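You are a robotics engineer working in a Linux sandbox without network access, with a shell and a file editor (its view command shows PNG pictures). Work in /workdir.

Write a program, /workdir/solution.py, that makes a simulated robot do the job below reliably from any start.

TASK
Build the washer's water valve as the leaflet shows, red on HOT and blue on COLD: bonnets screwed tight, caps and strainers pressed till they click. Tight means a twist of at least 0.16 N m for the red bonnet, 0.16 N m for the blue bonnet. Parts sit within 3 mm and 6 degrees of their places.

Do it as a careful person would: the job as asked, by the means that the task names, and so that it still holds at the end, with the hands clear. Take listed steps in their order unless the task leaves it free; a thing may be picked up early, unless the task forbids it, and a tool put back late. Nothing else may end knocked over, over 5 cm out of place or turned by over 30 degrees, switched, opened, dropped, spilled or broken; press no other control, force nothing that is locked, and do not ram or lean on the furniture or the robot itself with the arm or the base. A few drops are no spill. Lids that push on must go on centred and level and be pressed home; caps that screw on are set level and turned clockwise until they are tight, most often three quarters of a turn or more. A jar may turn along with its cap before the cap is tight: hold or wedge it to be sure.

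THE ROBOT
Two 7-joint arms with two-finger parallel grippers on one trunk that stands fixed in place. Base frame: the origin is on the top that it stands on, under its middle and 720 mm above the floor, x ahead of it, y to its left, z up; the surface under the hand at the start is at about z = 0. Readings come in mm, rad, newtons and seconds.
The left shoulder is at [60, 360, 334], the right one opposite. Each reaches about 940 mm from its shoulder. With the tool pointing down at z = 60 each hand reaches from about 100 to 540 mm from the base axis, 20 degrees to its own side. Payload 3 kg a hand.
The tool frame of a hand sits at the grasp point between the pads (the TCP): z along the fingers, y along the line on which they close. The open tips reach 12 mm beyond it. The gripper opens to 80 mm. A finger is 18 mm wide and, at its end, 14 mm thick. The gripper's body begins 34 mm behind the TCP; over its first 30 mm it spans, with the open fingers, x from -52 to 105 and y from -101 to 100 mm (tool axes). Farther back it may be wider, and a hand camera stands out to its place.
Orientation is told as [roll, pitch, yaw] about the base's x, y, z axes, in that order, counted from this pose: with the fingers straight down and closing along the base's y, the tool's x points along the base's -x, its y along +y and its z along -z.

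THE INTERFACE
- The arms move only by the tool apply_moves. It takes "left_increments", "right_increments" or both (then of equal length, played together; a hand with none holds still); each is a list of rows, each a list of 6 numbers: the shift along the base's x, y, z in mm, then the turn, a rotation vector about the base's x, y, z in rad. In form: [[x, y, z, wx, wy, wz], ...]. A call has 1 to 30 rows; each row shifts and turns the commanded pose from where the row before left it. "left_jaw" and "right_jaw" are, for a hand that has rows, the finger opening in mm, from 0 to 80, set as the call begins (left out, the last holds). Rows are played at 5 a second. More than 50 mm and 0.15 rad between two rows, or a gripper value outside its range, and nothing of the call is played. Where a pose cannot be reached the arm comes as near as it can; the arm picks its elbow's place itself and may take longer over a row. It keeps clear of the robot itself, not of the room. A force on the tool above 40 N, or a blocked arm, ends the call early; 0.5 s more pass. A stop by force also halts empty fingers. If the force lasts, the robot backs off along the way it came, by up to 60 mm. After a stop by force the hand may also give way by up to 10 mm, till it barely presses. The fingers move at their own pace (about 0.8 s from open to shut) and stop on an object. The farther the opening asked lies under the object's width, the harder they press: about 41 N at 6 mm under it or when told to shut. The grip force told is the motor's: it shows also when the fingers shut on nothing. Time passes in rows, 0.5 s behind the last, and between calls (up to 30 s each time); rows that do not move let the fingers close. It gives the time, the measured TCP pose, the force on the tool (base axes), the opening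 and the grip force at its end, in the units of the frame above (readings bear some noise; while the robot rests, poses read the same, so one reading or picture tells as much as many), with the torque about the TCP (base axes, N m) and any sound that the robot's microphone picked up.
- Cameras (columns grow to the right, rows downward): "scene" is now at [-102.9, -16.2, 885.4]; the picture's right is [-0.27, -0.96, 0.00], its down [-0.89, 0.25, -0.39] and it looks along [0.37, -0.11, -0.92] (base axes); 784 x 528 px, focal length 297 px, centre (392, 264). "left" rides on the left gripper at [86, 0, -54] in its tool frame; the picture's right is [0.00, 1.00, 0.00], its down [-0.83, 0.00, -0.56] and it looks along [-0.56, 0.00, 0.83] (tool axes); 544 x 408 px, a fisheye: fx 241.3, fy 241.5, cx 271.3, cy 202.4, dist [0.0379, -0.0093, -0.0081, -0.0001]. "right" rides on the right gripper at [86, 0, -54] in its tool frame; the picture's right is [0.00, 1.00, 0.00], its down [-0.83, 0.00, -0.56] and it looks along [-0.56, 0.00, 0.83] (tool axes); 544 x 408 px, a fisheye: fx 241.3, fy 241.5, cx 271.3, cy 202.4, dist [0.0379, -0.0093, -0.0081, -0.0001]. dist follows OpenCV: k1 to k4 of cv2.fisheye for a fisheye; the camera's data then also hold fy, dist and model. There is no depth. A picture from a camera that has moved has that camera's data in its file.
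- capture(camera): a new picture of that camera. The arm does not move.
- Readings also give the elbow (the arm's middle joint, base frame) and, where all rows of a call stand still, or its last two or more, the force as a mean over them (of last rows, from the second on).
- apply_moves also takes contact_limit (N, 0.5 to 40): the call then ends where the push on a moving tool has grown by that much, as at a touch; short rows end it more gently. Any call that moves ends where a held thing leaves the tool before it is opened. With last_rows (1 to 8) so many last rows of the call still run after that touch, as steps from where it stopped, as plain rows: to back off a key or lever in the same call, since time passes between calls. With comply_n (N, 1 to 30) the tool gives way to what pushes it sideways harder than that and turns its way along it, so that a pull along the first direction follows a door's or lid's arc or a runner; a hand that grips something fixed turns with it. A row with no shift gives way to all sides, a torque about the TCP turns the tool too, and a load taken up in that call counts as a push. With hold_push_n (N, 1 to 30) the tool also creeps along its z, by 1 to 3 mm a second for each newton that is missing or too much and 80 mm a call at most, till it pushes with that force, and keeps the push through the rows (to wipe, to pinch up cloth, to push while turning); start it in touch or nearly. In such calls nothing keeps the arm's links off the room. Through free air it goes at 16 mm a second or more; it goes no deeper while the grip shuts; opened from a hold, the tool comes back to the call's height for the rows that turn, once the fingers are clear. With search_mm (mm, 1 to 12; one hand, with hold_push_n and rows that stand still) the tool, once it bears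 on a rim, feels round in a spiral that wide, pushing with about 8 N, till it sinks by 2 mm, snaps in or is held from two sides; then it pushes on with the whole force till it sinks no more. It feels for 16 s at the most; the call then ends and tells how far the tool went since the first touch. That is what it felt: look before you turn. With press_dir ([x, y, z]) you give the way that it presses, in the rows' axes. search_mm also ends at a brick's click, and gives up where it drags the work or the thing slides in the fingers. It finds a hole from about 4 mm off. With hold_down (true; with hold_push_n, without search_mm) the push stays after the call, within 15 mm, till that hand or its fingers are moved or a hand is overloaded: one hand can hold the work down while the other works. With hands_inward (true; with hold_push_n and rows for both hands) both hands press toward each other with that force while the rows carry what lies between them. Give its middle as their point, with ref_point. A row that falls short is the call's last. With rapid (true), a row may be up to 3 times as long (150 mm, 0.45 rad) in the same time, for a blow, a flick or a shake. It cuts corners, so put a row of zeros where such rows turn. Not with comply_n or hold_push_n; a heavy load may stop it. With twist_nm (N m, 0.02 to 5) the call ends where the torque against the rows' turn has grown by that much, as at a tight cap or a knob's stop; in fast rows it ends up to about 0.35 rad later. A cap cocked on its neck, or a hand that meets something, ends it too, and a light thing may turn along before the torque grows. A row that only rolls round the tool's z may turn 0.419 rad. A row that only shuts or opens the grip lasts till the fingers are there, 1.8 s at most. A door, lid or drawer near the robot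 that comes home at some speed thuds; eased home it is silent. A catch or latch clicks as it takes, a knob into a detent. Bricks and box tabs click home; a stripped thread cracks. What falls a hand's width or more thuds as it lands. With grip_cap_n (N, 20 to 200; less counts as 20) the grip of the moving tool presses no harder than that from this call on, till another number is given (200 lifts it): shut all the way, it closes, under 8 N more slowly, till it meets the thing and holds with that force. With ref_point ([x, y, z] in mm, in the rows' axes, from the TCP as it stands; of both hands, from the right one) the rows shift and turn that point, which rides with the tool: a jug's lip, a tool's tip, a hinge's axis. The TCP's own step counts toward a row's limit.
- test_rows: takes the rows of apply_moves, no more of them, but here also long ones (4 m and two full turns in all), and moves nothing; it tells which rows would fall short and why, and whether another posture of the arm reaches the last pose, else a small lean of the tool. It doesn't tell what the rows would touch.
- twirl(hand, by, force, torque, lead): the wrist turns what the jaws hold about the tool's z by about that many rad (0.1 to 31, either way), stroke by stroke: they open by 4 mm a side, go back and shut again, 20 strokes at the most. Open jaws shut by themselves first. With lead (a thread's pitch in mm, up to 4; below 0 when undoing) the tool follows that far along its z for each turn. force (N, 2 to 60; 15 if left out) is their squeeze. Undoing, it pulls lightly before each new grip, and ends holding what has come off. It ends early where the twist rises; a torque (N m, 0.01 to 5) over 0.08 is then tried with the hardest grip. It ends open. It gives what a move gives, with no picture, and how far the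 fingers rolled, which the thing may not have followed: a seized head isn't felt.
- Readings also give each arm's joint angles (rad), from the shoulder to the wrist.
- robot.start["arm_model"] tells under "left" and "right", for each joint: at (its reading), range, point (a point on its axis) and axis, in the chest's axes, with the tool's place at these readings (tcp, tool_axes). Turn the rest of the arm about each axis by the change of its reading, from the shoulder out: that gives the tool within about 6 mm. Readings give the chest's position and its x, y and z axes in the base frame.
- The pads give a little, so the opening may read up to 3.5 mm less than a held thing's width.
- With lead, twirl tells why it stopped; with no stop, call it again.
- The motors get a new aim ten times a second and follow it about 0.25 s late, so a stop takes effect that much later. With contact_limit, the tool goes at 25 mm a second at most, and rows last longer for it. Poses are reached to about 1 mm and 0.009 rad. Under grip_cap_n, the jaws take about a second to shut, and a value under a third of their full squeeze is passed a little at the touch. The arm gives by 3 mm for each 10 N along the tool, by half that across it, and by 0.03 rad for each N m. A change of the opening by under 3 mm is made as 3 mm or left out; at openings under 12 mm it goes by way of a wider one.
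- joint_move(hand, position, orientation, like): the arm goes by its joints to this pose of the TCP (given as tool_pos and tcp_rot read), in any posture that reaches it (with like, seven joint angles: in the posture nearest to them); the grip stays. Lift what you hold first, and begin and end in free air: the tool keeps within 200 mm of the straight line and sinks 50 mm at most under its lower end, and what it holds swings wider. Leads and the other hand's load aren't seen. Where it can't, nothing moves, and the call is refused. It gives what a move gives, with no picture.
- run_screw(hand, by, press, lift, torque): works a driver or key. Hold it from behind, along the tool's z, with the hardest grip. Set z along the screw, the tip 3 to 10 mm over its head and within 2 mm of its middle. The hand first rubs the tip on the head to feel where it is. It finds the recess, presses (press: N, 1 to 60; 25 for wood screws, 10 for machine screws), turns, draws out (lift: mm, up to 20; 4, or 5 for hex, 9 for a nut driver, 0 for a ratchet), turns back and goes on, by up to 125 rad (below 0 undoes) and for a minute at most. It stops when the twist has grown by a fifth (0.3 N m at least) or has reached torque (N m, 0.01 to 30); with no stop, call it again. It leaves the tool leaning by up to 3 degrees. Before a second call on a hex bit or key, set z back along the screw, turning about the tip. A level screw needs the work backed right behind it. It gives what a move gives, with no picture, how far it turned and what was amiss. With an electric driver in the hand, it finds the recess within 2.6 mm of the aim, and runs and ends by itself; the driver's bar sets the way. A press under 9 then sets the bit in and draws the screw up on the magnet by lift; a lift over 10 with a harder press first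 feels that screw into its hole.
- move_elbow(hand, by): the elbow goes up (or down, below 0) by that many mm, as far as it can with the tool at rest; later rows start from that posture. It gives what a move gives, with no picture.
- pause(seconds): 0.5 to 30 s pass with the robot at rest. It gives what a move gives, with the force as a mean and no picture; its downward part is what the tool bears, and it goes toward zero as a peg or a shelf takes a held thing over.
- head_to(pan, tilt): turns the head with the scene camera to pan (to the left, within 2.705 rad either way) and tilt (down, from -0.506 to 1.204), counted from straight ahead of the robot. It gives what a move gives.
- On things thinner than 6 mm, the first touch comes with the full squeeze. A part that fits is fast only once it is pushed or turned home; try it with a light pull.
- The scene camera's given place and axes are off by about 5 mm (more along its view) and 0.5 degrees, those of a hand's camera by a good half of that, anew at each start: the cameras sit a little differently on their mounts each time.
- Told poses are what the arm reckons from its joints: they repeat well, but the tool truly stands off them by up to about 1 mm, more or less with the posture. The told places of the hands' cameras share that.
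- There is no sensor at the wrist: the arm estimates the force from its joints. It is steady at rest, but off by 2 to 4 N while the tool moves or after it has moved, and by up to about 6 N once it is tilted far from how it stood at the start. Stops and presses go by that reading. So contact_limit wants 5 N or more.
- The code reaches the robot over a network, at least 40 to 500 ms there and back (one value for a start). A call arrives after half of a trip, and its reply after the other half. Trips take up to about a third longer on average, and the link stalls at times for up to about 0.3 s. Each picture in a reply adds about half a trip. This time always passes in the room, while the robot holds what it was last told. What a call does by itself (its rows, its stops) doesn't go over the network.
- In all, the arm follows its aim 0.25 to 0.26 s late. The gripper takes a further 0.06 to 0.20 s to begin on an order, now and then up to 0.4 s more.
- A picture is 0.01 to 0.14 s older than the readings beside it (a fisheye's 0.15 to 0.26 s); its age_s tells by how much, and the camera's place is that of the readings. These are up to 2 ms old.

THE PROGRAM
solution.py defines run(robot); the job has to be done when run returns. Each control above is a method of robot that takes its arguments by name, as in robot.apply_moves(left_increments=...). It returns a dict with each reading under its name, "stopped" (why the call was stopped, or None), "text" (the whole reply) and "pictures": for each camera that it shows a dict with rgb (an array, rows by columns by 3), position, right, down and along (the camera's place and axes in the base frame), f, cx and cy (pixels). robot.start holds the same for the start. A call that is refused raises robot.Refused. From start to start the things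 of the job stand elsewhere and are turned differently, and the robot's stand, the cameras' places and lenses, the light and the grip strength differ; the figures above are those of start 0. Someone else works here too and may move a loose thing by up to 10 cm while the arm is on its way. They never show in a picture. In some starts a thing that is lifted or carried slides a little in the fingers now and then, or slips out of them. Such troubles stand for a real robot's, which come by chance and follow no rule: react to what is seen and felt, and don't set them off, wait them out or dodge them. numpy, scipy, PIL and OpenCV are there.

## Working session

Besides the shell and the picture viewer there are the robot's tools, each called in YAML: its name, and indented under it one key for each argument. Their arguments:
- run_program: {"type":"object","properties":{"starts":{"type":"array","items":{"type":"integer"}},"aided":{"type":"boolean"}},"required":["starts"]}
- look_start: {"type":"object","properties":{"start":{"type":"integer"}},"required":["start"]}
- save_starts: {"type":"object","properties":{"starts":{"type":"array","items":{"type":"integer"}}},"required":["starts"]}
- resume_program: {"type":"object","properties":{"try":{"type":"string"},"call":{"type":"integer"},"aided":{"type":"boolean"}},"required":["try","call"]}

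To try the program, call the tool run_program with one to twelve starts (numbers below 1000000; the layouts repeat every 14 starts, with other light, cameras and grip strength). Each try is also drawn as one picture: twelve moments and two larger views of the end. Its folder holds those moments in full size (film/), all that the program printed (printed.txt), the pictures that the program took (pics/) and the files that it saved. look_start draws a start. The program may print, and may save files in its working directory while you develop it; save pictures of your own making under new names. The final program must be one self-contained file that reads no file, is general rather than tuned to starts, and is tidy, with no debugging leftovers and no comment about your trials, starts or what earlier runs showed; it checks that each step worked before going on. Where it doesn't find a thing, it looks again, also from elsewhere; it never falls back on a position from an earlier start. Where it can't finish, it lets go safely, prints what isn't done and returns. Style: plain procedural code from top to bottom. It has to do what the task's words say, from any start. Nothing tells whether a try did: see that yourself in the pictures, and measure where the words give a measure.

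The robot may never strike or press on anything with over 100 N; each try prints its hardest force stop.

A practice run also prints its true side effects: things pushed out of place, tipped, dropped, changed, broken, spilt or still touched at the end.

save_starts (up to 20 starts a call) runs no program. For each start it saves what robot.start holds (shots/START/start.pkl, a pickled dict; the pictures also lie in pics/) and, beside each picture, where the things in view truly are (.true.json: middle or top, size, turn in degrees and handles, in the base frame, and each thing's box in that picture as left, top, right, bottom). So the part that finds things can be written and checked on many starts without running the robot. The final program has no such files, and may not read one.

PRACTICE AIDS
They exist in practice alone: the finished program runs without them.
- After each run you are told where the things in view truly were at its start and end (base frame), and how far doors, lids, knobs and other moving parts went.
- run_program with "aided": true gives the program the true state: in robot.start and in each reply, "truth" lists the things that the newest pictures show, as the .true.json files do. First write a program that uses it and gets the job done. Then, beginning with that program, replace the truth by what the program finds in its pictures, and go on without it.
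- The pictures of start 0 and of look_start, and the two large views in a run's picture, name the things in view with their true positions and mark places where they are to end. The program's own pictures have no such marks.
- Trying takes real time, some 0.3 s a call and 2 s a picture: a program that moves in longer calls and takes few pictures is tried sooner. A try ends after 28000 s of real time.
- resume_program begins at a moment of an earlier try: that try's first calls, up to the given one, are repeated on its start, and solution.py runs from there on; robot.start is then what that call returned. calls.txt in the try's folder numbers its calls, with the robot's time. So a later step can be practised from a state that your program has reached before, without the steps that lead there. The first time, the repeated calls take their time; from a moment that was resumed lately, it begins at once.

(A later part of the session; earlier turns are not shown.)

```bash
cd /workdir && ls && ls src dev && wc -l src/*.py && grep -c . /tmp/mc1.txt; grep '!!!' /tmp/mc1.txt | head -30; ps aux | grep t46 | head
```

```text
a.png
b.png
c.png
dev
log.txt
m0.png
m1.png
pics
runs
shots
solution.py
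src
start0
dev:
colours.pkl
common.py
data.py
dropstat.py
e1.py
e2.py
e3.py
e4.py
e5.py
e6.py
e7.py
ed.py
fitvalve.py
guard.py
inject.py
kin.py
kin0.py
lint.py
mont.py
parts.py
replay.py
show.py
src_012
src_013
src_016
src_019
t10.py
t11.py
t12.py
t13.py
t14.py
t15.py
t16.py
t17.py
t18.py
t19.py
t2.py
t20.py
t21.py
t22.py
t23.py
t24.py
t25.py
t26.py
t27.py
t28.py
t29.py
t30.py
t31.py
t32.py
t33.py
t34.py
t35.py
t36.py
t37.py
t38.py
t39.py
t4.py
t40.py
t41.py
t42.py
t43.py
t44.py
t45.py
t46.py
t47.py
t5.py
t6.py
t7.py
t8.py
t9.py
trace.py
undist.py

src:
10_head.py
20_shapes.py
30_kin.py
40_plan.py
45_move.py
50_camera.py
55_edges.py
60_find.py
65_world.py
70_choose.py
80_handle.py
85_fit.py
90_run.py
   57 src/10_head.py
  130 src/20_shapes.py
  148 src/30_kin.py
  166 src/40_plan.py
  124 src/45_move.py
  137 src/50_camera.py
  144 src/55_edges.py
  248 src/60_find.py
  193 src/65_world.py
  218 src/70_choose.py
  158 src/80_handle.py
  137 src/85_fit.py
   33 src/90_run.py
 1893 total
3
agent     8375  0.0  0.0   4320  2656 ?        S    04:35   0:00 grep t46
```

```bash
cd /workdir && cat src/10_head.py src/20_shapes.py src/30_kin.py src/40_plan.py
```

```text
"""Builds the washer's water valve in the leaflet's order:
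diaphragms, bonnets, plungers, coils, caps, strainers.

Lengths are in mm, angles in rad. A pose is a 4 x 4 matrix in the base frame.
"""
import cv2
import numpy as np
from scipy.spatial.distance import cdist
from scipy.spatial.transform import Rotation

UP = np.array([0.0, 0.0, 1.0])
HANDS = ("left", "right")
S = {}  # all that is known about the robot and the room during a run


class Trouble(Exception):
    """A step did not work."""


# ---------------------------------------------------------------- poses

def pose(position=(0, 0, 0), turn=(0, 0, 0)):
    """The pose with this position and rotation vector."""
    T = np.eye(4)
    T[:3, :3] = cv2.Rodrigues(np.array(turn, float))[0]
    T[:3, 3] = position
    return T


def apply(T, points):
    return np.asarray(points, float) @ T[:3, :3].T + T[:3, 3]


def shifted(T, by):
    return pose(by) @ T


def nudged(T, values):
    """The pose shifted and turned about its own origin, along the base's axes."""
    out = pose(turn=values[3:]) @ T
    out[:3, 3] = T[:3, 3] + values[:3]
    return out


def unit(v):
    return v / np.maximum(np.linalg.norm(v, axis=-1, keepdims=True), 1e-9)


def turn_between(A, B):
    return Rotation.from_matrix(B[:3, :3] @ A[:3, :3].T).as_rotvec()


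def tool_pose(position, yaw, lean=0.0):
    """The fingers point down; a positive lean raises the camera's side."""
    return pose(position, yaw * UP) @ pose(turn=(0, np.pi + lean, 0))


# ---------------------------------------------------------------- shapes

def drum(radius, z0, z1, colour, x=0.0, y=0.0):
    return pose((x, y, (z0 + z1) / 2)), np.array([radius, radius, (z1 - z0) / 2]), True, colour


def block(x0, x1, y0, y1, z0, z1, colour):
    low, high = np.array([x0, y0, z0], float), np.array([x1, y1, z1], float)
    return pose((low + high) / 2), (high - low) / 2, False, colour


def placed(T, shape):
    return [(T @ piece[0],) + piece[1:] for piece in shape]


def grown(shape, by):
    return [(T, half + by, is_round, colour) for T, half, is_round, colour in shape]


# Each part stands on the origin of its own frame; its first piece is its heart. The coil's terminals point along y.
SHAPES = {
    "diaphragm": [drum(12.5, 1.3, 4.7, "black"), drum(9, 0, 1.3, "black"), drum(8.2, 4.7, 6.2, "black"),
                  drum(8.2, 6.2, 7.4, "cream"), drum(3.7, 7.4, 18, "cream")],
    "plunger": [drum(4.8, 1.2, 51, "steel"), drum(4, 0, 52, "steel")],
    "coil": [drum(18, 7, 26.6, "yellow"), drum(18, 0, 7, "black"), drum(18, 26.6, 34, "black"),
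             block(-7.5, 7.5, 15, 24, 11, 23, "black"), block(-3.8, -3.2, 24, 31, 14, 20, "yellow"),
             block(3.2, 3.8, 24, 31, 14, 20, "yellow")],
    "strainer": [drum(9.4, 5, 13, "gauze"), drum(8.4, 0, 6, "gauze"), drum(12.5, 13, 15, "white"),
                 drum(4.6, 15, 28, "white")],
    "holder": [block(-55, 55, -20, 20, 0, 22, "wood")],
    "leaflet": [(pose((0, -20.5, 132.5), (1.053, 0, 0)), np.array([210, 152.5, 1]), False, "paper"),
                (pose((0, 75.5, 132.5), (1.724, 0, 0)), np.array([210, 134, 1]), False, "paper"),
                block(-210, 210, -96, 96, 0, 1, "paper")],
}
HOLDER_HOLES = [(-28, 0, 6), (28, 0, 6)]
RESTS = {  # the tilts at which a thing can rest on the table
    "diaphragm": (0, 2.2), "bonnet": (0, 1.87), "plunger": (0, np.pi / 2), "coil": (0, np.pi / 2),
    "cap": (0, np.pi / 2, np.pi), "strainer": (0, 1.27, 2.16, np.pi), "holder": (0,), "valve": (0,), "leaflet": (0,)}

# The valve's frame lies on the table midway between the seats, with y toward the outlet.
SEAT_X = {"red": -40.0, "blue": 40.0}
INLET_Y = -56.0
SHAPES["valve"] = [block(-85, 85, -85, 35, 0, 3, "plate"),
                   block(-22, 22, -11, 11, 12, 35, "cream"), block(-7, 7, 0, 57, 17, 31, "cream")]
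for _colour, _x in SEAT_X.items():
    SHAPES[_colour + " bonnet"] = [drum(21.2, 1, 16, _colour), drum(20, 0, 17, _colour),
                                   drum(7.5, 17, 59.9, "steel or gauze or " + _colour), drum(5.2, 59.9, 60, "black")]
    SHAPES[_colour + " cap"] = [drum(12.7, 0, 23.5, _colour), drum(11.2, 23.5, 26, _colour)]
    SHAPES["valve"] += [
        drum(20, 3, 43.9, "cream", _x), drum(3.75, 43.9, 44, "black", _x),
        block(_x - 10, _x + 10, INLET_Y, 0, 8, 28, "cream"),
        drum(13.7, 3, 40.9, "cream", _x, INLET_Y), drum(10.2, 40.9, 41, "bore", _x, INLET_Y),
        drum(14.3, 24, 28, _colour, _x, INLET_Y),
        block(_x - 18, _x + 18, -83.5, -72.5, 3, 3.1, _colour)]

# The corners of the leaflet, which stands like a tent and whose face leans back along its y.
LEAFLET = np.array([(x, y, z) for x in (-210, 210) for y, z in ((-96, 0), (55, 265), (96, 0))], float)


def family(kind):
    return kind.split()[-1]


def shape_of(thing):
    return placed(thing["pose"], SHAPES[thing["kind"]])


def shapes_of(things):
    return [piece for thing in things for piece in shape_of(thing)]


def tilt_of(T):
    return np.arccos(np.clip(T[2, 2], -1, 1))


def is_upright(thing):
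    return tilt_of(thing["pose"]) < 0.4


def is_lying(thing):
    return 0.4 <= tilt_of(thing["pose"]) < 2.8


def has_heading(thing):
    return is_lying(thing) or thing["kind"] in ("coil", "holder", "valve", "leaflet")


def reach_along(shape, direction):
    """How far a shape reaches in a direction."""
    ends = []
    for T, half, is_round, _ in shape:
        x, y, z = np.abs(direction @ T[:3, :3]) * half
        ends.append(T[:3, 3] @ direction + z + (np.hypot(x, y) if is_round else x + y))
    return max(ends)


def middle_height(kind):
    return reach_along(SHAPES[kind], UP) / 2


def middle_of(thing):
    return apply(thing["pose"], middle_height(thing["kind"]) * UP)


def heart_of(thing):
    return apply(thing["pose"], SHAPES[thing["kind"]][0][0][:3, 3])


def end_for_end(thing):
    return thing["pose"] @ pose(2 * middle_height(thing["kind"]) * UP, (0, np.pi, 0))


def attitudes(kind):
    """The ways in which a thing can stand or lie, the rare ones after a fall; a coil rolls onto its terminals."""
    return [pose(turn=(0, tilt, 0)) @ pose(turn=-0.49 * UP * (kind == "coil" and tilt > 0))
            for tilt in RESTS[family(kind)][:4 if kind == "strainer" and kind in S["fell"] else 2]]


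def settled(kind, T):
    """The attitude that a part takes when it is let go in a pose."""
    fall = min((rest - tilt_of(T) for rest in RESTS[family(kind)]), key=abs)
    return pose(turn=fall * unit(np.cross(UP, T[:3, 2]))) @ T


def rest_pose(kind, spot, yaw, attitude):
    """The pose of a thing that touches the table with its middle over the spot, in an attitude turned by yaw."""
    T = pose(spot, yaw * UP) @ shifted(attitude, -attitude[:3, 3]) @ pose(-middle_height(kind) * UP)
    return shifted(T, reach_along(placed(T, SHAPES[kind]), -UP) * UP)


# ---------------------------------------------------------------- the arms' kinematics

SIDE = {"left": 1, "right": -1}
LINKS = [(0, 334, 0), (0, 0, -1), (0, 316, 1), (82.5, 0, 1), (-82.5, 384, -1), (0, 0, 1), (88, 0, 1)]
TOOL_LENGTH = 207.0
JOINT_ZERO = np.array([0, 0, 0, 0, 0, np.pi, 0])
JOINT_LOW = np.array([-2.862, -1.728, -2.862, 0.105, -2.862, -0.576, -3.648])
JOINT_HIGH = np.array([2.862, 1.728, 2.862, 3.037, 2.862, 3.124, 2.077])


def other(hand):
    return "left" if hand == "right" else "right"


def joint_signs(hand):
    s = -SIDE[hand]
    return np.array([s, 1, s, -1, s, -1, s])


def link_poses(hand, joints):
    """For each row of joint angles: the poses of the base, the seven links and the tool."""
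    angles = np.atleast_2d(joints) * joint_signs(hand) + JOINT_ZERO
    out = np.empty((len(angles), 9, 4, 4))
    out[:, 0] = pose((60, 360 * SIDE[hand], 0))
    for k, (a, d, twist) in enumerate(LINKS):
        spin = np.tile(np.eye(4), (len(angles), 1, 1))
        spin[:, 0, 0] = spin[:, 1, 1] = np.cos(angles[:, k])
        spin[:, 1, 0] = np.sin(angles[:, k])
        spin[:, 0, 1] = -spin[:, 1, 0]
        spin[:, 2, 3] = d
        out[:, k + 1] = out[:, k] @ pose((a, 0, 0), (twist * np.pi / 2, 0, 0)) @ spin
    out[:, 8] = out[:, 7] @ pose((0, 0, TOOL_LENGTH), np.pi * UP)
    return out


def postures(hand, T, step=0.06):
    """The joint angles that put the tool at T, over the whole range of the last joint."""
    signs = joint_signs(hand)
    t7 = np.arange(JOINT_LOW[6], JOINT_HIGH[6], step) * signs[6]
    x6 = np.sin(t7)[:, None] * T[:3, 1] - np.cos(t7)[:, None] * T[:3, 0]
    y6 = -T[:3, 2]
    z6 = np.cross(x6, y6)
    wrist = T[:3, 3] + TOOL_LENGTH * y6 - 88 * x6 - (60, 360 * SIDE[hand], 334)
    upper, lower = np.hypot(316, 82.5), np.hypot(384, 82.5)
    found = []
    with np.errstate(invalid="ignore", divide="ignore"):
        bend = np.arccos((upper ** 2 + lower ** 2 - (wrist ** 2).sum(1)) / (2 * upper * lower))
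        t4 = np.arctan2(316, 82.5) + np.arctan2(384, 82.5) + bend - 2 * np.pi
        c4, s4 = np.cos(t4)[:, None], np.sin(t4)[:, None]
        along, across = 384 + 316 * c4 - 82.5 * s4, 316 * s4 + 82.5 * c4 - 82.5
        wx, wy = (wrist * x6).sum(1), wrist @ y6
        rise = np.arcsin(along[:, 0] / np.hypot(wx, wy))
        for t6 in (rise - np.arctan2(wy, wx), np.pi - rise - np.arctan2(wy, wx)):
            c6, s6 = np.cos(t6)[:, None], np.sin(t6)[:, None]
            x5, z5 = c6 * x6 - s6 * y6, s6 * x6 + c6 * y6
            x4 = (wrist - along * z5) / across
            t5 = np.arctan2((x4 * z6).sum(1), (x4 * x5).sum(1))
            x3, y3, z3 = c4 * x4 - s4 * z5, np.cross(z5, x4), s4 * x4 + c4 * z5
            for flip in (1, -1):
                t1, t2 = np.arctan2(flip * z3[:, 1], flip * z3[:, 0]), flip * np.arccos(z3[:, 2])
                z2 = np.stack([-np.sin(t1), np.cos(t1), 0 * t1], 1)
                t3 = np.arctan2((z2 * x3).sum(1), (z2 * y3).sum(1))
                q = (np.stack([t1, t2, t3, t4, t5, t6, t7], 1) - JOINT_ZERO) * signs
                q = (q - JOINT_LOW) % (2 * np.pi) + JOINT_LOW
                found.append(q[(q < JOINT_HIGH).all(1)])
    return np.concatenate(found)


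def joint_room(joints):
    """How far each posture is from the nearest end of a joint."""
    return np.minimum(joints - JOINT_LOW, JOINT_HIGH - joints).min(-1)


def follow(hand, joints, goal, steps):
    """The postures that straight rows to the pose goal lead through, from each given posture."""
    q = np.atleast_2d(joints)
    way = []
    for k in list(range(steps, 0, -1)) + [1]:
        F = link_poses(hand, q)
        tool, axes = F[:, 8], F[:, 1:8, :3, 2] * joint_signs(hand)[:, None]
        levers = np.cross(axes, tool[:, None, :3, 3] - F[:, 1:8, :3, 3]) / 1000
        J = np.concatenate([levers, axes], 2)
        turn = Rotation.from_matrix(goal[:3, :3] @ tool[:, :3, :3].transpose(0, 2, 1)).as_rotvec()
        error = np.concatenate([(goal[:3, 3] - tool[:, :3, 3]) / 1000, turn], 1) / k
        gram = J.transpose(0, 2, 1) @ J + 1e-5 * np.eye(6)
        q = q + (J @ np.linalg.solve(gram, error[..., None]))[..., 0]
        way.append(q)
    return np.stack(way, 1)


# ---------------------------------------------------------------- the robot's bulk, as balls

ARM_BALLS = np.array([  # link, centre in the link's frame, radius
    (0, 0, 0, 30, 80), (0, 0, 0, 100, 68), (0, -85, 30, 25, 70), (0, -85, -30, 25, 70),
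    (1, 0, 0, -170, 60), (1, 0, -15, -115, 60), (1, 0, -45, -60, 58), (1, 0, -30, 0, 62), (1, 0, -75, 0, 58),
    (2, 0, 0, 30, 62), (2, 0, 0, 75, 58), (2, 0, -60, 45, 58), (2, 0, -120, 15, 60), (2, 0, -170, 0, 60),
    (3, 0, 0, -105, 60), (3, 25, 10, -60, 60), (3, 55, 35, -30, 55), (3, 82, 60, 0, 55), (3, 82, 20, 0, 58),
    (4, 0, 0, 20, 58), (4, 0, 0, 60, 55), (4, -30, 30, 35, 55), (4, -60, 60, 10, 60), (4, -82, 100, 0, 60),
    (5, 0, 0, -225, 60), (5, 0, 30, -185, 58), (5, 0, 65, -140, 40), (5, 0, 80, -95, 38),
    (5, 0, 85, -55, 42), (5, 0, 80, 0, 52), (5, 0, 45, 0, 52),
    (6, 0, 0, 10, 53), (6, 45, 0, 10, 52), (6, 88, 38, 0, 48), (6, 88, -10, 0, 52),
    (7, 0, 0, 72, 50), (7, 0, 58, 82, 30), (7, 0, -58, 82, 30), (7, 0, 88, 90, 15), (7, 0, -88, 90, 15)], float)
HAND_BALLS = np.array(  # in the tool's frame: the palm, the box behind it, the camera and its stalk
    [(x, y, -44, 11) for x in (-11, 11) for y in np.linspace(-91, 91, 15)]
    + [(0, y, z, r) for z, r in ((-62, 25), (-84, 27)) for y in np.linspace(-78, 78, 8)]
    + [(x, y, z, 10) for x in (-30, -45) for y in (-11, 11) for z in (-52, -72)]
    + [(95, -5, -65, 20), (95, 5, -65, 20), (72, 0, -75, 10), (56, 0, -82, 10), (38, 0, -89, 12)], float)
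POST_BALLS = np.array(
    [(0, 0, 20, 52), (0, 0, 60, 42)] + [(x, y, 92, 22) for x in (-70, -40, -10, 20, 48) for y in (-14, 14)]
    + [(13 - 0.22 * z, 0, z, 22) for z in range(120, 760, 22)] + [(-120, 0, 900, 120)], float)

BASE_BALLS = np.array(  # the room round an arm's base that the robot keeps both hands out of
    [(60, 0, 25, 98), (60, 0, 70, 98), (60, 0, 112, 96), (-20, 0, 30, 98)]
    + [(60, 0, z, 70) for z in (170, 220, 270, 330)], float)


def base_balls(hand):
    return BASE_BALLS + (0, 360 * SIDE[hand], 0, 0)


def hand_balls(jaw):
    finger = [(x, jaw / 2 + y, z, r) for x, y, z, r in
              ((-3, 7, 5, 7), (3, 7, 5, 7), (-3, 8, -4, 8), (3, 8, -4, 8), (0, 13, -15, 12), (0, 15, -26, 13))]
    return np.concatenate([HAND_BALLS, finger, np.array(finger) * (1, -1, 1, 1)])


def carried(poses, balls):
    """The balls, given in a frame, for each of that frame's poses."""
    centres = balls[:, :3] @ poses[:, :3, :3].transpose(0, 2, 1) + poses[:, None, :3, 3]
    return np.concatenate([centres, np.broadcast_to(balls[:, 3:], centres.shape[:2] + (1,))], 2)


def arm_balls(hand, frames):
    """The left arm is the mirror image of the right one."""
    balls = []
    for k in range(8):
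        link = ARM_BALLS[ARM_BALLS[:, 0] == k, 1:]
        link[:, 2 if k in (2, 4, 6) else 1] *= -SIDE[hand]
        balls.append(carried(frames[:, k], link))
    return np.concatenate(balls, 1)


def robot_balls(hand, joints, jaw):
    """For each posture: the balls of an arm and its hand."""
    frames = link_poses(hand, joints)
    return np.concatenate([arm_balls(hand, frames), carried(frames[:, 8], hand_balls(jaw))], 1)


# ---------------------------------------------------------------- clearance

BEVELS = unit(np.array([(i, j, k) for i in (-1, 0, 1) for j in (-1, 0, 1) for k in (0, 1) if i or j or k]
                       + [(0, -265, 151), (0, 265, 41), (305, -265, 151), (-305, -265, 151)], float))
LOW_THINGS = 62.0  # no loose part stands higher


def ball_gap(balls, others):
    """For each row of balls: the gap to the nearest of the other balls."""
    gaps = (cdist(balls[..., :3].reshape(-1, 3), others[:, :3]) - others[:, 3]).min(1)
    return (gaps.reshape(balls.shape[:2]) - balls[..., 3]).min(1)


def room_gap(balls):
    """For each row of balls: the gap to the wall, to the shelf on it and to the leaflet."""
    p = balls[..., :3]
    wall = S["wall"][3] - p @ S["wall"][:3]
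    shelf = np.maximum(wall - 270, 0.87 * (600 + 0.55 * wall - p[..., 2]))
    local = apply(np.linalg.inv(S["leaflet"]["pose"]), p)
    leaflet = (local @ BEVELS.T - (LEAFLET @ BEVELS.T).max(0)).max(-1)
    return (np.minimum(np.minimum(wall, shelf), leaflet) - balls[..., 3]).min(1)


def shape_gap(balls, shape):
    """For each row of balls: the gap to a shape that stands on the table."""
    gaps = np.full(balls.shape[:2], 40.0)
    low = balls[..., 2] - balls[..., 3] < 160
    p, gap = balls[low][:, :3], gaps[low] + balls[low][:, 3]
    for T, half, is_round, _ in shape:
        near = np.abs(p - T[:3, 3]).max(1) < half.max() * 1.5 + 100
        if near.any():
            d = np.abs((p[near] - T[:3, 3]) @ T[:3, :3])
            if is_round:
                d = np.stack([np.hypot(d[:, 0], d[:, 1]), 0 * d[:, 0], d[:, 2]], 1)
            gap[near] = np.minimum(gap[near], np.linalg.norm(np.maximum(d - half, 0), axis=1))
    gaps[low] = gap - balls[low][:, 3]
    return gaps.min(1)


def surroundings(hand, without=()):
    """What an arm has to keep clear of, on the table and of the robot, once the other arm rests."""
    things = [t for t in S["fixed"] + S["loose"] if not any(t is w for w in without)]
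    idle = S["rest"][other(hand)] if S["working"] == other(hand) else S["joints"][other(hand)]
    other_arm = robot_balls(other(hand), idle, 80)[0, 4:]
    other_arm[2:, 3] += 20  # the robot wants a wide berth between its arms
    return {"shape": shapes_of(things), "foot": base_balls(hand),
            "robot": np.concatenate([POST_BALLS, base_balls(other(hand)), other_arm])}


def hand_spare(around, balls):
    """For each row of a hand's balls: the room that it has to spare."""
    return np.min([shape_gap(balls, around["shape"]) - 2, (balls[..., 2] - balls[..., 3]).min(1) - 1,
                   room_gap(balls) - 14, ball_gap(balls, around["robot"]) - 10,
                   ball_gap(balls, around["foot"]) - 10], 0)


def arm_spare(hand, around, frames):
    """For each posture: the room that the moving links have to spare."""
    balls = arm_balls(hand, frames)
    shoulder, wrist, balls = balls[:, None, 4:14], balls[:, -9:, None], balls[:, 9:]
    folded = np.linalg.norm((wrist - shoulder)[..., :3], axis=3) - (wrist + shoulder)[..., 3]
    return np.min([shape_gap(balls, around["shape"]) - 10, (balls[..., 2] - balls[..., 3]).min(1) - 25,
                   room_gap(balls) - 25, ball_gap(balls, around["robot"]) - 12,
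                   ball_gap(balls[:, -9:], around["foot"]) - 10, folded.min((1, 2)) - 34], 0)


def load_balls(hand):
    """Balls round what the hand holds, in the tool's frame."""
    pieces = shape_of(S["held"]) if S["held"] and S["working"] == hand else []
    return np.array([np.r_[T[:3, 3] + end * T[:3, 2] * max(half[2] - half[0], 0), half[0]]
                     for T, half, _, _ in pieces for end in (-1, 1)]).reshape(-1, 4)


def travel_spare(hand, around, joints):
    """The same for postures on the way, where hand and load stay high and point down."""
    frames = link_poses(hand, joints)
    balls = carried(frames[:, 8], np.concatenate([hand_balls(S["jaw"][hand]), load_balls(hand)]))
    return np.min([arm_spare(hand, around, frames), hand_spare(around, balls) - 12,
                   (balls[..., 2] - balls[..., 3]).min(1) - LOW_THINGS - 8,
                   -100 * (frames[:, 8, 2, 2] + 0.35), 300 * (joint_room(joints) - 0.08)], 0)


# ---------------------------------------------------------------- ways through the joints' space

JOINT_WEIGHT = np.array([1.0, 1.0, 0.8, 0.8, 0.5, 0.5, 0.25])
RANDOM = np.random.default_rng(1)


def joint_distance(a, b):
    return np.linalg.norm((a - b) * JOINT_WEIGHT, axis=-1)


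def find_way(hand, goal):
    """Postures to pass on the way to the goal, or None: two trees grow till they meet, then corners are cut."""
    around, start = surroundings(hand), S["joints"][hand]
    ends = np.array([start, goal])
    lack = np.minimum(travel_spare(hand, around, ends), 0) - 1.5

    def free_part(a, b):
        line = np.linspace(a, b, int(joint_distance(a, b) / 0.035) + 2)
        allowed = (lack + 25 * joint_distance(line[:, None], ends)).min(1)
        blocked = np.flatnonzero(travel_spare(hand, around, line) < np.minimum(allowed, 0))
        return 1.0 if len(blocked) == 0 else max(blocked[0] - 2, 0) / len(line)

    def grow(tree, target):
        branch = min(tree, key=lambda b: joint_distance(b[-1], target))
        part = free_part(branch[-1], target)
        if part > 0:
            tree.append(branch + [branch[-1] + part * (target - branch[-1])])
        return part

    trees, came = [[[start]], [[goal]]], S["came"][hand][:-1]
    met = grow(trees[0], goal) == 1
    for k in range(1500):
        if met:
            break
        target = start + RANDOM.random() * (goal - start) + RANDOM.normal(size=7) * min(0.15 + 0.01 * k, 1.0)
        if came and k % 2 == 0:  # the way that led into a tight corner also leads out of it
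            target = came.pop()
        if grow(trees[k % 2], target) > 0:
            met = grow(trees[1 - k % 2], trees[k % 2][-1][-1]) == 1
    if not met:
        return None
    way = trees[0][-1] + trees[1][-1][-2::-1]
    for _ in range(30 if len(way) > 2 else 0):
        i, j = np.sort(RANDOM.integers(len(way) - 1, size=2))
        a, b = (way[k] + RANDOM.random() * (way[k + 1] - way[k]) for k in (i, j))
        if i < j and free_part(a, b) == 1:
            way = way[:i + 1] + [a, b] + way[j + 1:]
    short = [0]
    while short[-1] < len(way) - 1:
        i = short[-1]
        short.append(next(j for j in range(len(way) - 1, i, -1) if j == i + 1 or free_part(way[i], way[j]) == 1))
    return [way[k] for k in short[1:]]


def best_posture(hand, around, tools, near):
    """(cost, posture) at the first tool pose from which straight rows pass all the others, or None."""
    q = postures(hand, tools[0])
    q = q[joint_room(q) > 0.13]
    if len(q) == 0:
        return None
    spare = arm_spare(hand, around, link_poses(hand, q))
    cost = (joint_distance(q, near) + 0.5 * np.abs(q[:, 2]) + 0.3 * np.abs(q[:, 4])
            + 4 * np.maximum(0.4 - joint_room(q), 0) + 0.05 * np.maximum(25 - spare, 0))
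    order = [k for k in np.argsort(cost) if spare[k] > 0]
    order = np.array(order[:: len(order) // 14 + 1], int)
    now = q[order]
    for before, tool in zip(tools, tools[1:]):
        if len(order) == 0:
            break
        length, turn = np.linalg.norm((tool - before)[:3, 3]), np.linalg.norm(turn_between(before, tool))
        way = follow(hand, now, tool, int(length / 35 + turn / 0.15) + 2)
        frames = link_poses(hand, way.reshape(-1, 7))
        spare = arm_spare(hand, around, frames).reshape(way.shape[:2]).min(1)
        miss = np.linalg.norm(link_poses(hand, way[:, -1])[:, 8, :3, 3] - tool[:3, 3], axis=1)
        room = joint_room(way).min(1)
        cost[order] += 4 * np.maximum(0.3 - room, 0) + 0.05 * np.maximum(15 - spare, 0)
        good = (room > 0.1) & (spare > 0) & (miss < 1) & (np.abs(np.diff(way, axis=1)).max((1, 2)) < 0.35)
        order, now = order[good], way[good, -1]
    if len(order) == 0:
        return None
    best = order[np.argmin(cost[order])]
    return cost[best], q[best]
```

```bash
cd /workdir && cat src/45_move.py src/50_camera.py src/55_edges.py
```

```text
# ---------------------------------------------------------------- moving

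DOWN = pose(turn=(0, np.pi, 0))


def note(reply):
    """Keeps the readings of a reply."""
    for hand in HANDS:
        T = pose(reply[hand + "_tool_pos"])
        T[:3, :3] = Rotation.from_euler("xyz", reply[hand + "_tcp_rot"]).as_matrix() @ DOWN[:3, :3]
        S["tool"][hand] = T
        S["joints"][hand] = np.array(reply[hand + "_joint angles"])
        S["jaw"][hand] = reply[hand + "_grip_width"]
    S["clicked"] = S["clicked"] or any(sound in str(reply.get("heard")) for sound in ("snap", "click"))
    return reply


def play(hand, rows, jaw=None, **options):
    """Plays rows, and keeps the pose that they command, which the arm only comes near."""
    rows = np.asarray(rows, float)
    options[hand + "_increments"] = rows.tolist()
    if jaw is not None:
        options[hand + "_jaw"] = float(jaw)
    aim = nudged(aim_of(hand), rows.sum(0))
    reply = note(S["robot"].apply_moves(**options))
    S["aim"][hand] = S["tool"][hand] if reply["stopped"] or "hold_push_n" in options else aim
    return reply


def aim_of(hand):
    aim = S["aim"].get(hand, S["tool"][hand])
    near = miss(hand, aim) < 1.6 and np.linalg.norm(turn_between(aim, S["tool"][hand])) < 0.02
    return aim if near else S["tool"][hand]


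def slide(hand, goal, step=25.0, **options):
    """Moves the tool straight to a pose."""
    now = aim_of(hand)
    shift, turn = goal[:3, 3] - now[:3, 3], turn_between(now, goal)
    count = min(int(max(np.linalg.norm(shift) / step, np.linalg.norm(turn) / 0.12)) + 1, 30)
    return play(hand, np.tile(np.r_[shift, turn] / count, (count, 1)), **options)


def miss(hand, goal):
    return np.linalg.norm(S["tool"][hand][:3, 3] - goal[:3, 3])


def set_jaw(hand, width, **options):
    return play(hand, np.zeros((3, 6)), width, **options)


def joint_step(hand, joints):
    """Goes to a posture by the joints; tells whether the robot took the move."""
    T = link_poses(hand, joints)[0, 8]
    angles = Rotation.from_matrix(T[:3, :3] @ DOWN[:3, :3]).as_euler("xyz")
    try:
        note(S["robot"].joint_move(hand=hand, position=T[:3, 3].tolist(), orientation=angles.tolist(),
                                   like=joints.tolist()))
    except S["robot"].Refused:
        return False
    S["aim"][hand] = T
    return True


def is_tame(hand, a, b):
    """Whether joint_move takes the straight way between two postures."""
    p = link_poses(hand, np.linspace(a, b, 9))[:, 8, :3, 3]
    return (np.linalg.norm(p - np.linspace(p[0], p[-1], 9), axis=1).max() < 110
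            and p[:, 2].min() > min(p[0, 2], p[-1, 2]) - 25 and joint_distance(a, b) < 1.5)


def travel(hand, goal):
    """Takes the arm to a posture through free air, and tells whether it got there.

    A step that the robot refuses is cut short, and at last made by rows."""
    way, passed = find_way(hand, goal), [S["joints"][hand]]
    for _ in range(60):
        if not way:
            break
        here, T = S["joints"][hand], link_poses(hand, way[0])[0, 8]
        if not (is_tame(hand, here, way[0]) and joint_step(hand, way[0])):
            if joint_distance(here, way[0]) > 0.2:
                way.insert(0, (here + way[0]) / 2)
                continue
            slide(hand, T)
        passed.append(S["joints"][hand])
        S["came"][hand], S["ceiling"] = passed, S["tool"][hand][2, 3]
        check_hold(hand)
        if miss(hand, T) > 12 or len(way) == 1:
            return miss(hand, T) <= 12
        way = way[1:] if joint_distance(S["joints"][hand], way[0]) < 0.15 else find_way(hand, goal)
    return False


def rise(hand):
    """Lifts the hand straight back to the height that it came down from."""
    lack = S["ceiling"] - S["tool"][hand][2, 3]
    if lack > 3:
        slide(hand, shifted(aim_of(hand), lack * UP), step=15)
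    check_hold(hand)


def check_hold(hand):
    if S["held"] and S["working"] == hand and S["jaw"][hand] < 3:
        kind, S["held"] = S["held"]["kind"], None
        S["fell"][kind] = S["lost at"] = S["tool"][hand][:3, 3] * (1, 1, 0)
        raise Trouble(f"the {kind} slipped out of the fingers")


def resting_posture(hand):
    """A folded posture, swung away from the work as far as the room allows."""
    x, y = S["middle"][:2] - (60, 360 * SIDE[hand])
    best = []
    for lift, bend in ((-1.2, 2.8), (-0.9, 2.8), (-0.9, 2.6), (-0.6, 2.7), (-0.3, 2.6)):
        pans = -SIDE[hand] * np.arctan2(y, x) - np.arange(0, 2.4, 0.1)
        q = np.array([(pan, lift, 0, bend, 0, np.pi - bend - lift, -0.8) for pan in pans])
        balls = robot_balls(hand, q, 80)[:, 9:]
        away = np.linalg.norm(balls[..., :2] - S["middle"][:2], axis=2).min(1)
        spare = np.minimum(room_gap(balls) - 35, 100 * joint_room(q) - 20)
        passable = np.cumsum(room_gap(balls[:, 15:]) < 20) == 0
        best += list(zip(away + 10 * pans + 50 * np.minimum(spare, 0) + 1000 * passable, q))
    return max(best, key=lambda b: b[0])[1]


# ---------------------------------------------------------------- cameras

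def camera_pose(picture):
    T = np.eye(4)
    axes = np.stack([picture["right"], picture["down"], picture["along"]], 1)
    T[:3, :3] = Rotation.from_matrix(axes).as_matrix()
    T[:3, 3] = picture["position"]
    return T


def lens_factor(view, angle):
    return np.polyval(np.r_[view["dist"][::-1], 1], angle ** 2)


def project(view, points):
    x, y, z = np.moveaxis((np.asarray(points, float) - view["pose"][:3, 3]) @ view["pose"][:3, :3], -1, 0)
    if view["dist"] is None:
        scale = 1 / np.maximum(z, 1.0)
    else:
        r = np.hypot(x, y) + 1e-9
        angle = np.arctan2(r, z)
        scale = angle * lens_factor(view, np.minimum(angle, 1.3)) / r
    return np.stack([x * scale, y * scale], -1) * view["focal"] + view["centre"]


def rays(view, pixels):
    flat = (np.asarray(pixels, float) - view["centre"]) / view["focal"]
    ahead = np.ones_like(flat[..., :1])
    if view["dist"] is not None:
        r = angle = np.linalg.norm(flat, axis=-1, keepdims=True) + 1e-9
        for _ in range(6):
            angle = r / lens_factor(view, np.minimum(angle, 1.3))
        flat, ahead = flat / r * np.sin(angle), np.cos(angle)
    return unit(np.concatenate([flat, ahead], -1)) @ view["pose"][:3, :3].T


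def on_level(view, pixels, z=0.0):
    """Where the pixels' rays meet the height z."""
    eye, d = view["pose"][:3, 3], rays(view, pixels)
    return eye + d * (z - eye[2]) / np.minimum(d[..., 2:], -1e-3)


def sample(image, pixels, how=cv2.INTER_LINEAR):
    """The image's values at an array of pixels; zero outside it."""
    at = np.asarray(pixels, np.float32)
    grid = at if at.ndim == 3 else at.reshape(1, -1, 2)
    return cv2.remap(image, grid, None, how).reshape(at.shape[:-1] + image.shape[2:])


def make_view(camera, picture):
    """A picture with its corrected camera pose and its colours counted from the table's."""
    rgb = cv2.GaussianBlur(picture["rgb"].astype(np.float32), (0, 0), 0.7)
    fisheye = picture.get("model") == "fisheye"
    view = {"camera": camera, "rgb": rgb, "told": camera_pose(picture),
            "dist": np.array(picture["dist"]) if fisheye else None,
            "focal": np.array([picture["f"], picture.get("fy", picture["f"])]),
            "centre": np.array([picture["cx"], picture["cy"]])}
    view["pose"] = view["told"] @ S["mount"].get(camera, np.eye(4))
    view["pixels"] = np.dstack(np.meshgrid(np.arange(rgb.shape[1]), np.arange(rgb.shape[0]))).astype(float)
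    view["rays"] = rays(view, view["pixels"][::2, ::2] + 0.5)
    view["blur"] = 3.0 if camera in S["mount"] else 9.0
    view["lit"] = np.linalg.norm(view["pixels"] - view["centre"], axis=2) < (262 if fisheye else 1e4)
    r, g, b = np.moveaxis(np.log(rgb + 10), 2, 0)
    light, warmth, green = np.log(picture["rgb"] + np.float32(10)).mean(2), r - b, g - (r + b) / 2
    usable = view["lit"] & (light > 3.8) & (warmth > -0.62)
    table = usable & (warmth < np.percentile(warmth[usable], 3) + 0.08)
    warmth, green = warmth - np.median(warmth[table]), green - np.median(green[table])
    view["table"] = usable & (np.abs(warmth) < 0.1)
    weight = view["table"].astype(np.float32)
    around = ((cv2.blur(light * weight, (41, 41)) + 0.01 * np.median(light[table]))
              / (cv2.blur(weight, (41, 41)) + 0.01))
    view["colour"] = np.dstack([light - around, warmth, green]).astype(np.float32)
    view["hidden"] = robot_mask(view)
    return view


def cast(shape, eye, directions):
    """For each ray: the distance to the shape and the number of the piece that it meets, or -1."""
    depth = np.full(directions.shape[:-1], np.inf)
    piece = np.full(directions.shape[:-1], -1)
    for k, (T, half, is_round, _) in enumerate(shape):
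        o, d = (eye - T[:3, 3]) @ T[:3, :3], directions @ T[:3, :3] + 1e-12
        middle, spread = -o / d, half / np.abs(d)
        near, far = middle - spread, middle + spread
        if is_round:
            a, b = d[..., 0] ** 2 + d[..., 1] ** 2, d[..., :2] @ o[:2]
            square = b * b - a * (o[:2] @ o[:2] - half[0] ** 2)
            root = np.sqrt(np.maximum(square, 0))
            near = np.maximum(near[..., 2], (-b - root) / a)
            far = np.minimum(far[..., 2], (-b + root) / a)
        else:
            near, far = near.max(-1), far.min(-1)
        hit = (near < far) & (near > 0) & (near < depth)
        depth[hit], piece[hit] = near[hit], k
    return depth, piece


def draw_balls(view, mask, balls, spare):
    """Marks the pixels that the balls cover."""
    seen = balls[:, :3] - view["pose"][:3, 3]
    distance = np.linalg.norm(seen, axis=1)
    for towards, far, radius in zip(unit(seen), distance, balls[:, 3] + spare):
        if far > 1.3 * radius and towards @ view["pose"][:3, 2] > -0.1:
            u = unit(np.cross(towards, (0.3, 0.5, 0.8)))
            ring = np.cos(RING)[:, None] * u + np.sin(RING)[:, None] * np.cross(towards, u)
            points = view["pose"][:3, 3] + towards * np.sqrt(far ** 2 - radius ** 2) + ring * radius
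            draw_hull(view, mask, points)


def draw_hull(view, mask, points):
    pixels = np.clip(project(view, points), -3000, 3000).round().astype(np.int32)
    cv2.fillConvexPoly(mask, cv2.convexHull(pixels), 1)


RING = np.arange(12) * np.pi / 6


def robot_mask(view):
    mask = np.zeros(view["rgb"].shape[:2], np.uint8)
    draw_balls(view, mask, POST_BALLS[:-1], 8)
    for hand in HANDS:
        foot = [(x, 360 * SIDE[hand] + y, 8, 26) for x in (-75, -40, -5, 30, 65) for y in (-76, 76)]
        draw_balls(view, mask, np.array(foot), 0)
        balls = robot_balls(hand, S["joints"][hand], S["jaw"][hand])[0]
        if hand == view["camera"]:
            draw_balls(view, mask, balls[:13], 4)
            draw_balls(view, mask, balls[len(ARM_BALLS):len(ARM_BALLS) + len(HAND_BALLS)], 1)
            for side in (-1, 1):
                for y0, y1, z0, z1 in ((0, 15, -12, 13), (8, 27, -36, -6)):
                    corners = [(x, side * (S["jaw"][hand] / 2 + y), z)
                               for x in (-10, 10) for y in (y0, y1) for z in (z0, z1)]
                    draw_hull(view, mask, apply(S["tool"][hand], corners))
        else:
            draw_balls(view, mask, balls, 8)
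    return (mask > 0) | ~view["lit"]


# ---------------------------------------------------------------- fitting shapes to edges
# An edge point is a row: place, direction, and +1 or -1 where its outer or inner side is the lighter one.

def ring_edge(x, y, z, radius, sign=0, count=32):
    a = (np.arange(count) + 0.5) * 2 * np.pi / count
    c, s, zero = np.cos(a), np.sin(a), np.zeros(count)
    return np.stack([x + radius * c, y + radius * s, z + zero, -s, c, zero, sign + zero], 1)


def line_edge(a, b):
    a, b = np.array(a, float), np.array(b, float)
    count = int(np.sqrt(np.linalg.norm(b - a)) * 1.4) + 1
    along = (np.arange(count)[:, None] + 0.5) / count
    return np.concatenate([a + along * (b - a), np.tile(np.r_[unit(b - a), 0], (count, 1))], 1)


def moved_edges(T, edges):
    return np.concatenate([apply(T, edges[:, :3]), edges[:, 3:6] @ T[:3, :3].T, edges[:, 6:]], 1)


def valve_edges():
    edges = [line_edge((-85, y, 3), (85, y, 3)) for y in (-85, 35)]
    for x in SEAT_X.values():
        side = 85 * np.sign(x)
        edges += [ring_edge(x, 0, 44, 3.75, 1, 24), ring_edge(x, 0, 50, 13.75, 1), ring_edge(x, 0, 50, 16.7, -1),
                  ring_edge(x, INLET_Y, 41, 10.2, 1, 40), ring_edge(x, INLET_Y, 41, 13.7, -1),
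                  line_edge((side, -85, 3), (side, 35, 3))]
    return np.concatenate(edges)


def shape_edges(shape, eye):
    """The edges between colours that a shape shows to the eye, both in the shape's frame."""
    edges = []
    for T, (a, b, c), is_round, _ in shape:
        if is_round:
            x, y, _ = apply(np.linalg.inv(T), eye)
            own = [ring_edge(0, 0, z, a, 0, int(12 + 1.6 * a)) for z in (-c, c)]
            if np.hypot(x, y) > 1.2 * a:
                for t in np.arctan2(y, x) + np.arccos(a / np.hypot(x, y)) * np.array([-1, 1]):
                    own.append(line_edge((a * np.cos(t), a * np.sin(t), -c), (a * np.cos(t), a * np.sin(t), c)))
        else:
            corners = np.array([(i * a, j * b, k * c) for i in (-1, 1) for j in (-1, 1) for k in (-1, 1)])
            own = [line_edge(corners[i], corners[i + bit]) for i in range(8) for bit in (1, 2, 4)
                   if not i & bit and np.abs(corners[i] - corners[i + bit]).max() > 5]
        edges.append(moved_edges(T, np.concatenate(own)))
    edges = np.concatenate(edges)
    across = 0.7 * unit(np.cross(edges[:, :3] - eye, edges[:, 3:6]))
    colours = np.array([piece[3] for piece in shape] + ["none"])
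    one, two = (colours[cast(shape, eye, unit(edges[:, :3] + side * across - eye))[1]] for side in (-1, 1))
    return edges[one != two]


def in_sight(view, points, shape):
    eye = view["pose"][:3, 3]
    depth, _ = cast(shape, eye, unit(points - eye))
    free = sample((~view["hidden"]).astype(np.uint8), project(view, points), cv2.INTER_NEAREST) > 0
    return free & (depth > np.linalg.norm(points - eye, axis=1) - 0.6)


def find_edges(view, edges, reach):
    """Where the picture shows each edge point: pixel, normal and weight."""
    at = project(view, edges[:, :3])
    normal = unit(project(view, edges[:, :3] + 0.1 * edges[:, 3:6]) - at)[:, ::-1] * (-1, 1)
    steps = np.arange(-reach, reach + 0.01, 0.25)
    profile = sample(view["rgb"], at[:, None] + steps[:, None] * normal[:, None], cv2.INTER_CUBIC)
    slope = np.gradient(profile, axis=1)
    sign = edges[:, 6:]
    strength = np.where(sign == 0, np.linalg.norm(slope, axis=2) / 1.7, sign * slope.mean(2))
    best = (strength * (1 - 0.4 * (steps / reach) ** 2)).argmax(1).clip(1, len(steps) - 2)
    before, peak, after = (strength[np.arange(len(best)), best + k] for k in (-1, 0, 1))
    offset = steps[best] + (0.125 * (before - after) / np.minimum(before - 2 * peak + after, -1e-6)).clip(-0.5, 0.5)
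    clear = (peak > 1.0) & (np.abs(offset) < reach - 0.3)
    return at + offset[:, None] * normal, normal, np.where(clear, np.minimum(peak / 4, 1), 0)


def fit_edges(sights, spread, reaches):
    """The values that lay edges onto the pictures, and the share of the edges that is found there.

    A sight is (edges in their own frame, the shape that may hide them, a function from the values to
    the view and the edges' pose); spread tells how far from zero each value is expected to lie."""
    values, spread = np.zeros(len(spread)), np.array(spread, float)
    for reach in reaches:
        matches = []
        for edges, hiding, placing in sights:
            view, T = placing(values)
            seen = edges[in_sight(view, apply(T, edges[:, :3]), hiding(T))]
            if len(seen):
                matches.append((placing, seen[:, :3], find_edges(view, moved_edges(T, seen), reach)))
        if not matches:
            return values, 0.0

        def offsets(v):
            return np.concatenate([((project(view, apply(T, points)) - at) * normal).sum(1)
                                   for placing, points, (at, normal, _) in matches for view, T in [placing(v)]])

        weight = np.concatenate([found[2] for _, _, found in matches])
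        for _ in range(3):
            off = offsets(values)
            J = np.stack([(offsets(values + 0.01 * step) - off) * 100 for step in np.diag(spread)], 1)
            trust = weight / (1 + (off / (0.22 * reach)) ** 2) / (0.35 * reach) ** 2
            gain = (J.T * trust) @ J + np.eye(len(spread))
            values = values - spread * np.linalg.solve(gain, (J.T * trust) @ off + values / spread)
    return values, np.mean((weight > 0) & (np.abs(offsets(values)) < 0.9))


def held_shape():
    return placed(S["tool"][S["working"]], shape_of(S["held"])) if S["held"] else []


def valve_sight(placing):
    rest = shapes_of(S["fixed"][1:] + S["loose"]) + held_shape()
    return valve_edges(), lambda T: placed(T, SHAPES["valve"]) + rest, placing


def calibrate(views, valve):
    """Fits the camera's place on the hand and the valve's pose to pictures from several sides."""
    def placing(view):
        return lambda v: (dict(view, pose=view["told"] @ pose(v[:3], v[3:6])),
                          nudged(valve, np.r_[v[6:8], 0, 0, 0, v[8]]))

    values, share = fit_edges([valve_sight(placing(view)) for view in views],
                              [3, 3, 4, 0.006, 0.006, 0.006, 4, 4, 0.03], (9, 7, 5, 4, 3, 2, 2))
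    return pose(values[:3], values[3:6]), placing(views[0])(values)[1], share


def fit_valve(view, valve):
    values, _ = fit_edges([valve_sight(lambda v: (view, nudged(valve, v)))],
                          [1, 1, 0.4, 0.003, 0.003, 0.005], (4, 3, 2, 2))
    return nudged(valve, values)


def fit_thing(view, thing, spread, reaches, frame, others=()):
    """Refines a thing's pose; the spread is told along the axes of frame, and about its origin."""
    shape = SHAPES[thing["kind"]]
    edges = shape_edges(shape, apply(np.linalg.inv(thing["pose"]), view["pose"][:3, 3]))
    own, hiding = np.linalg.inv(frame) @ thing["pose"], shapes_of(others)

    def placing(v):
        return view, frame @ pose(v[:3], v[3:]) @ own

    values, share = fit_edges([(edges, lambda T: placed(T, shape) + hiding, placing)], spread, reaches)
    return placing(values)[1], share
```

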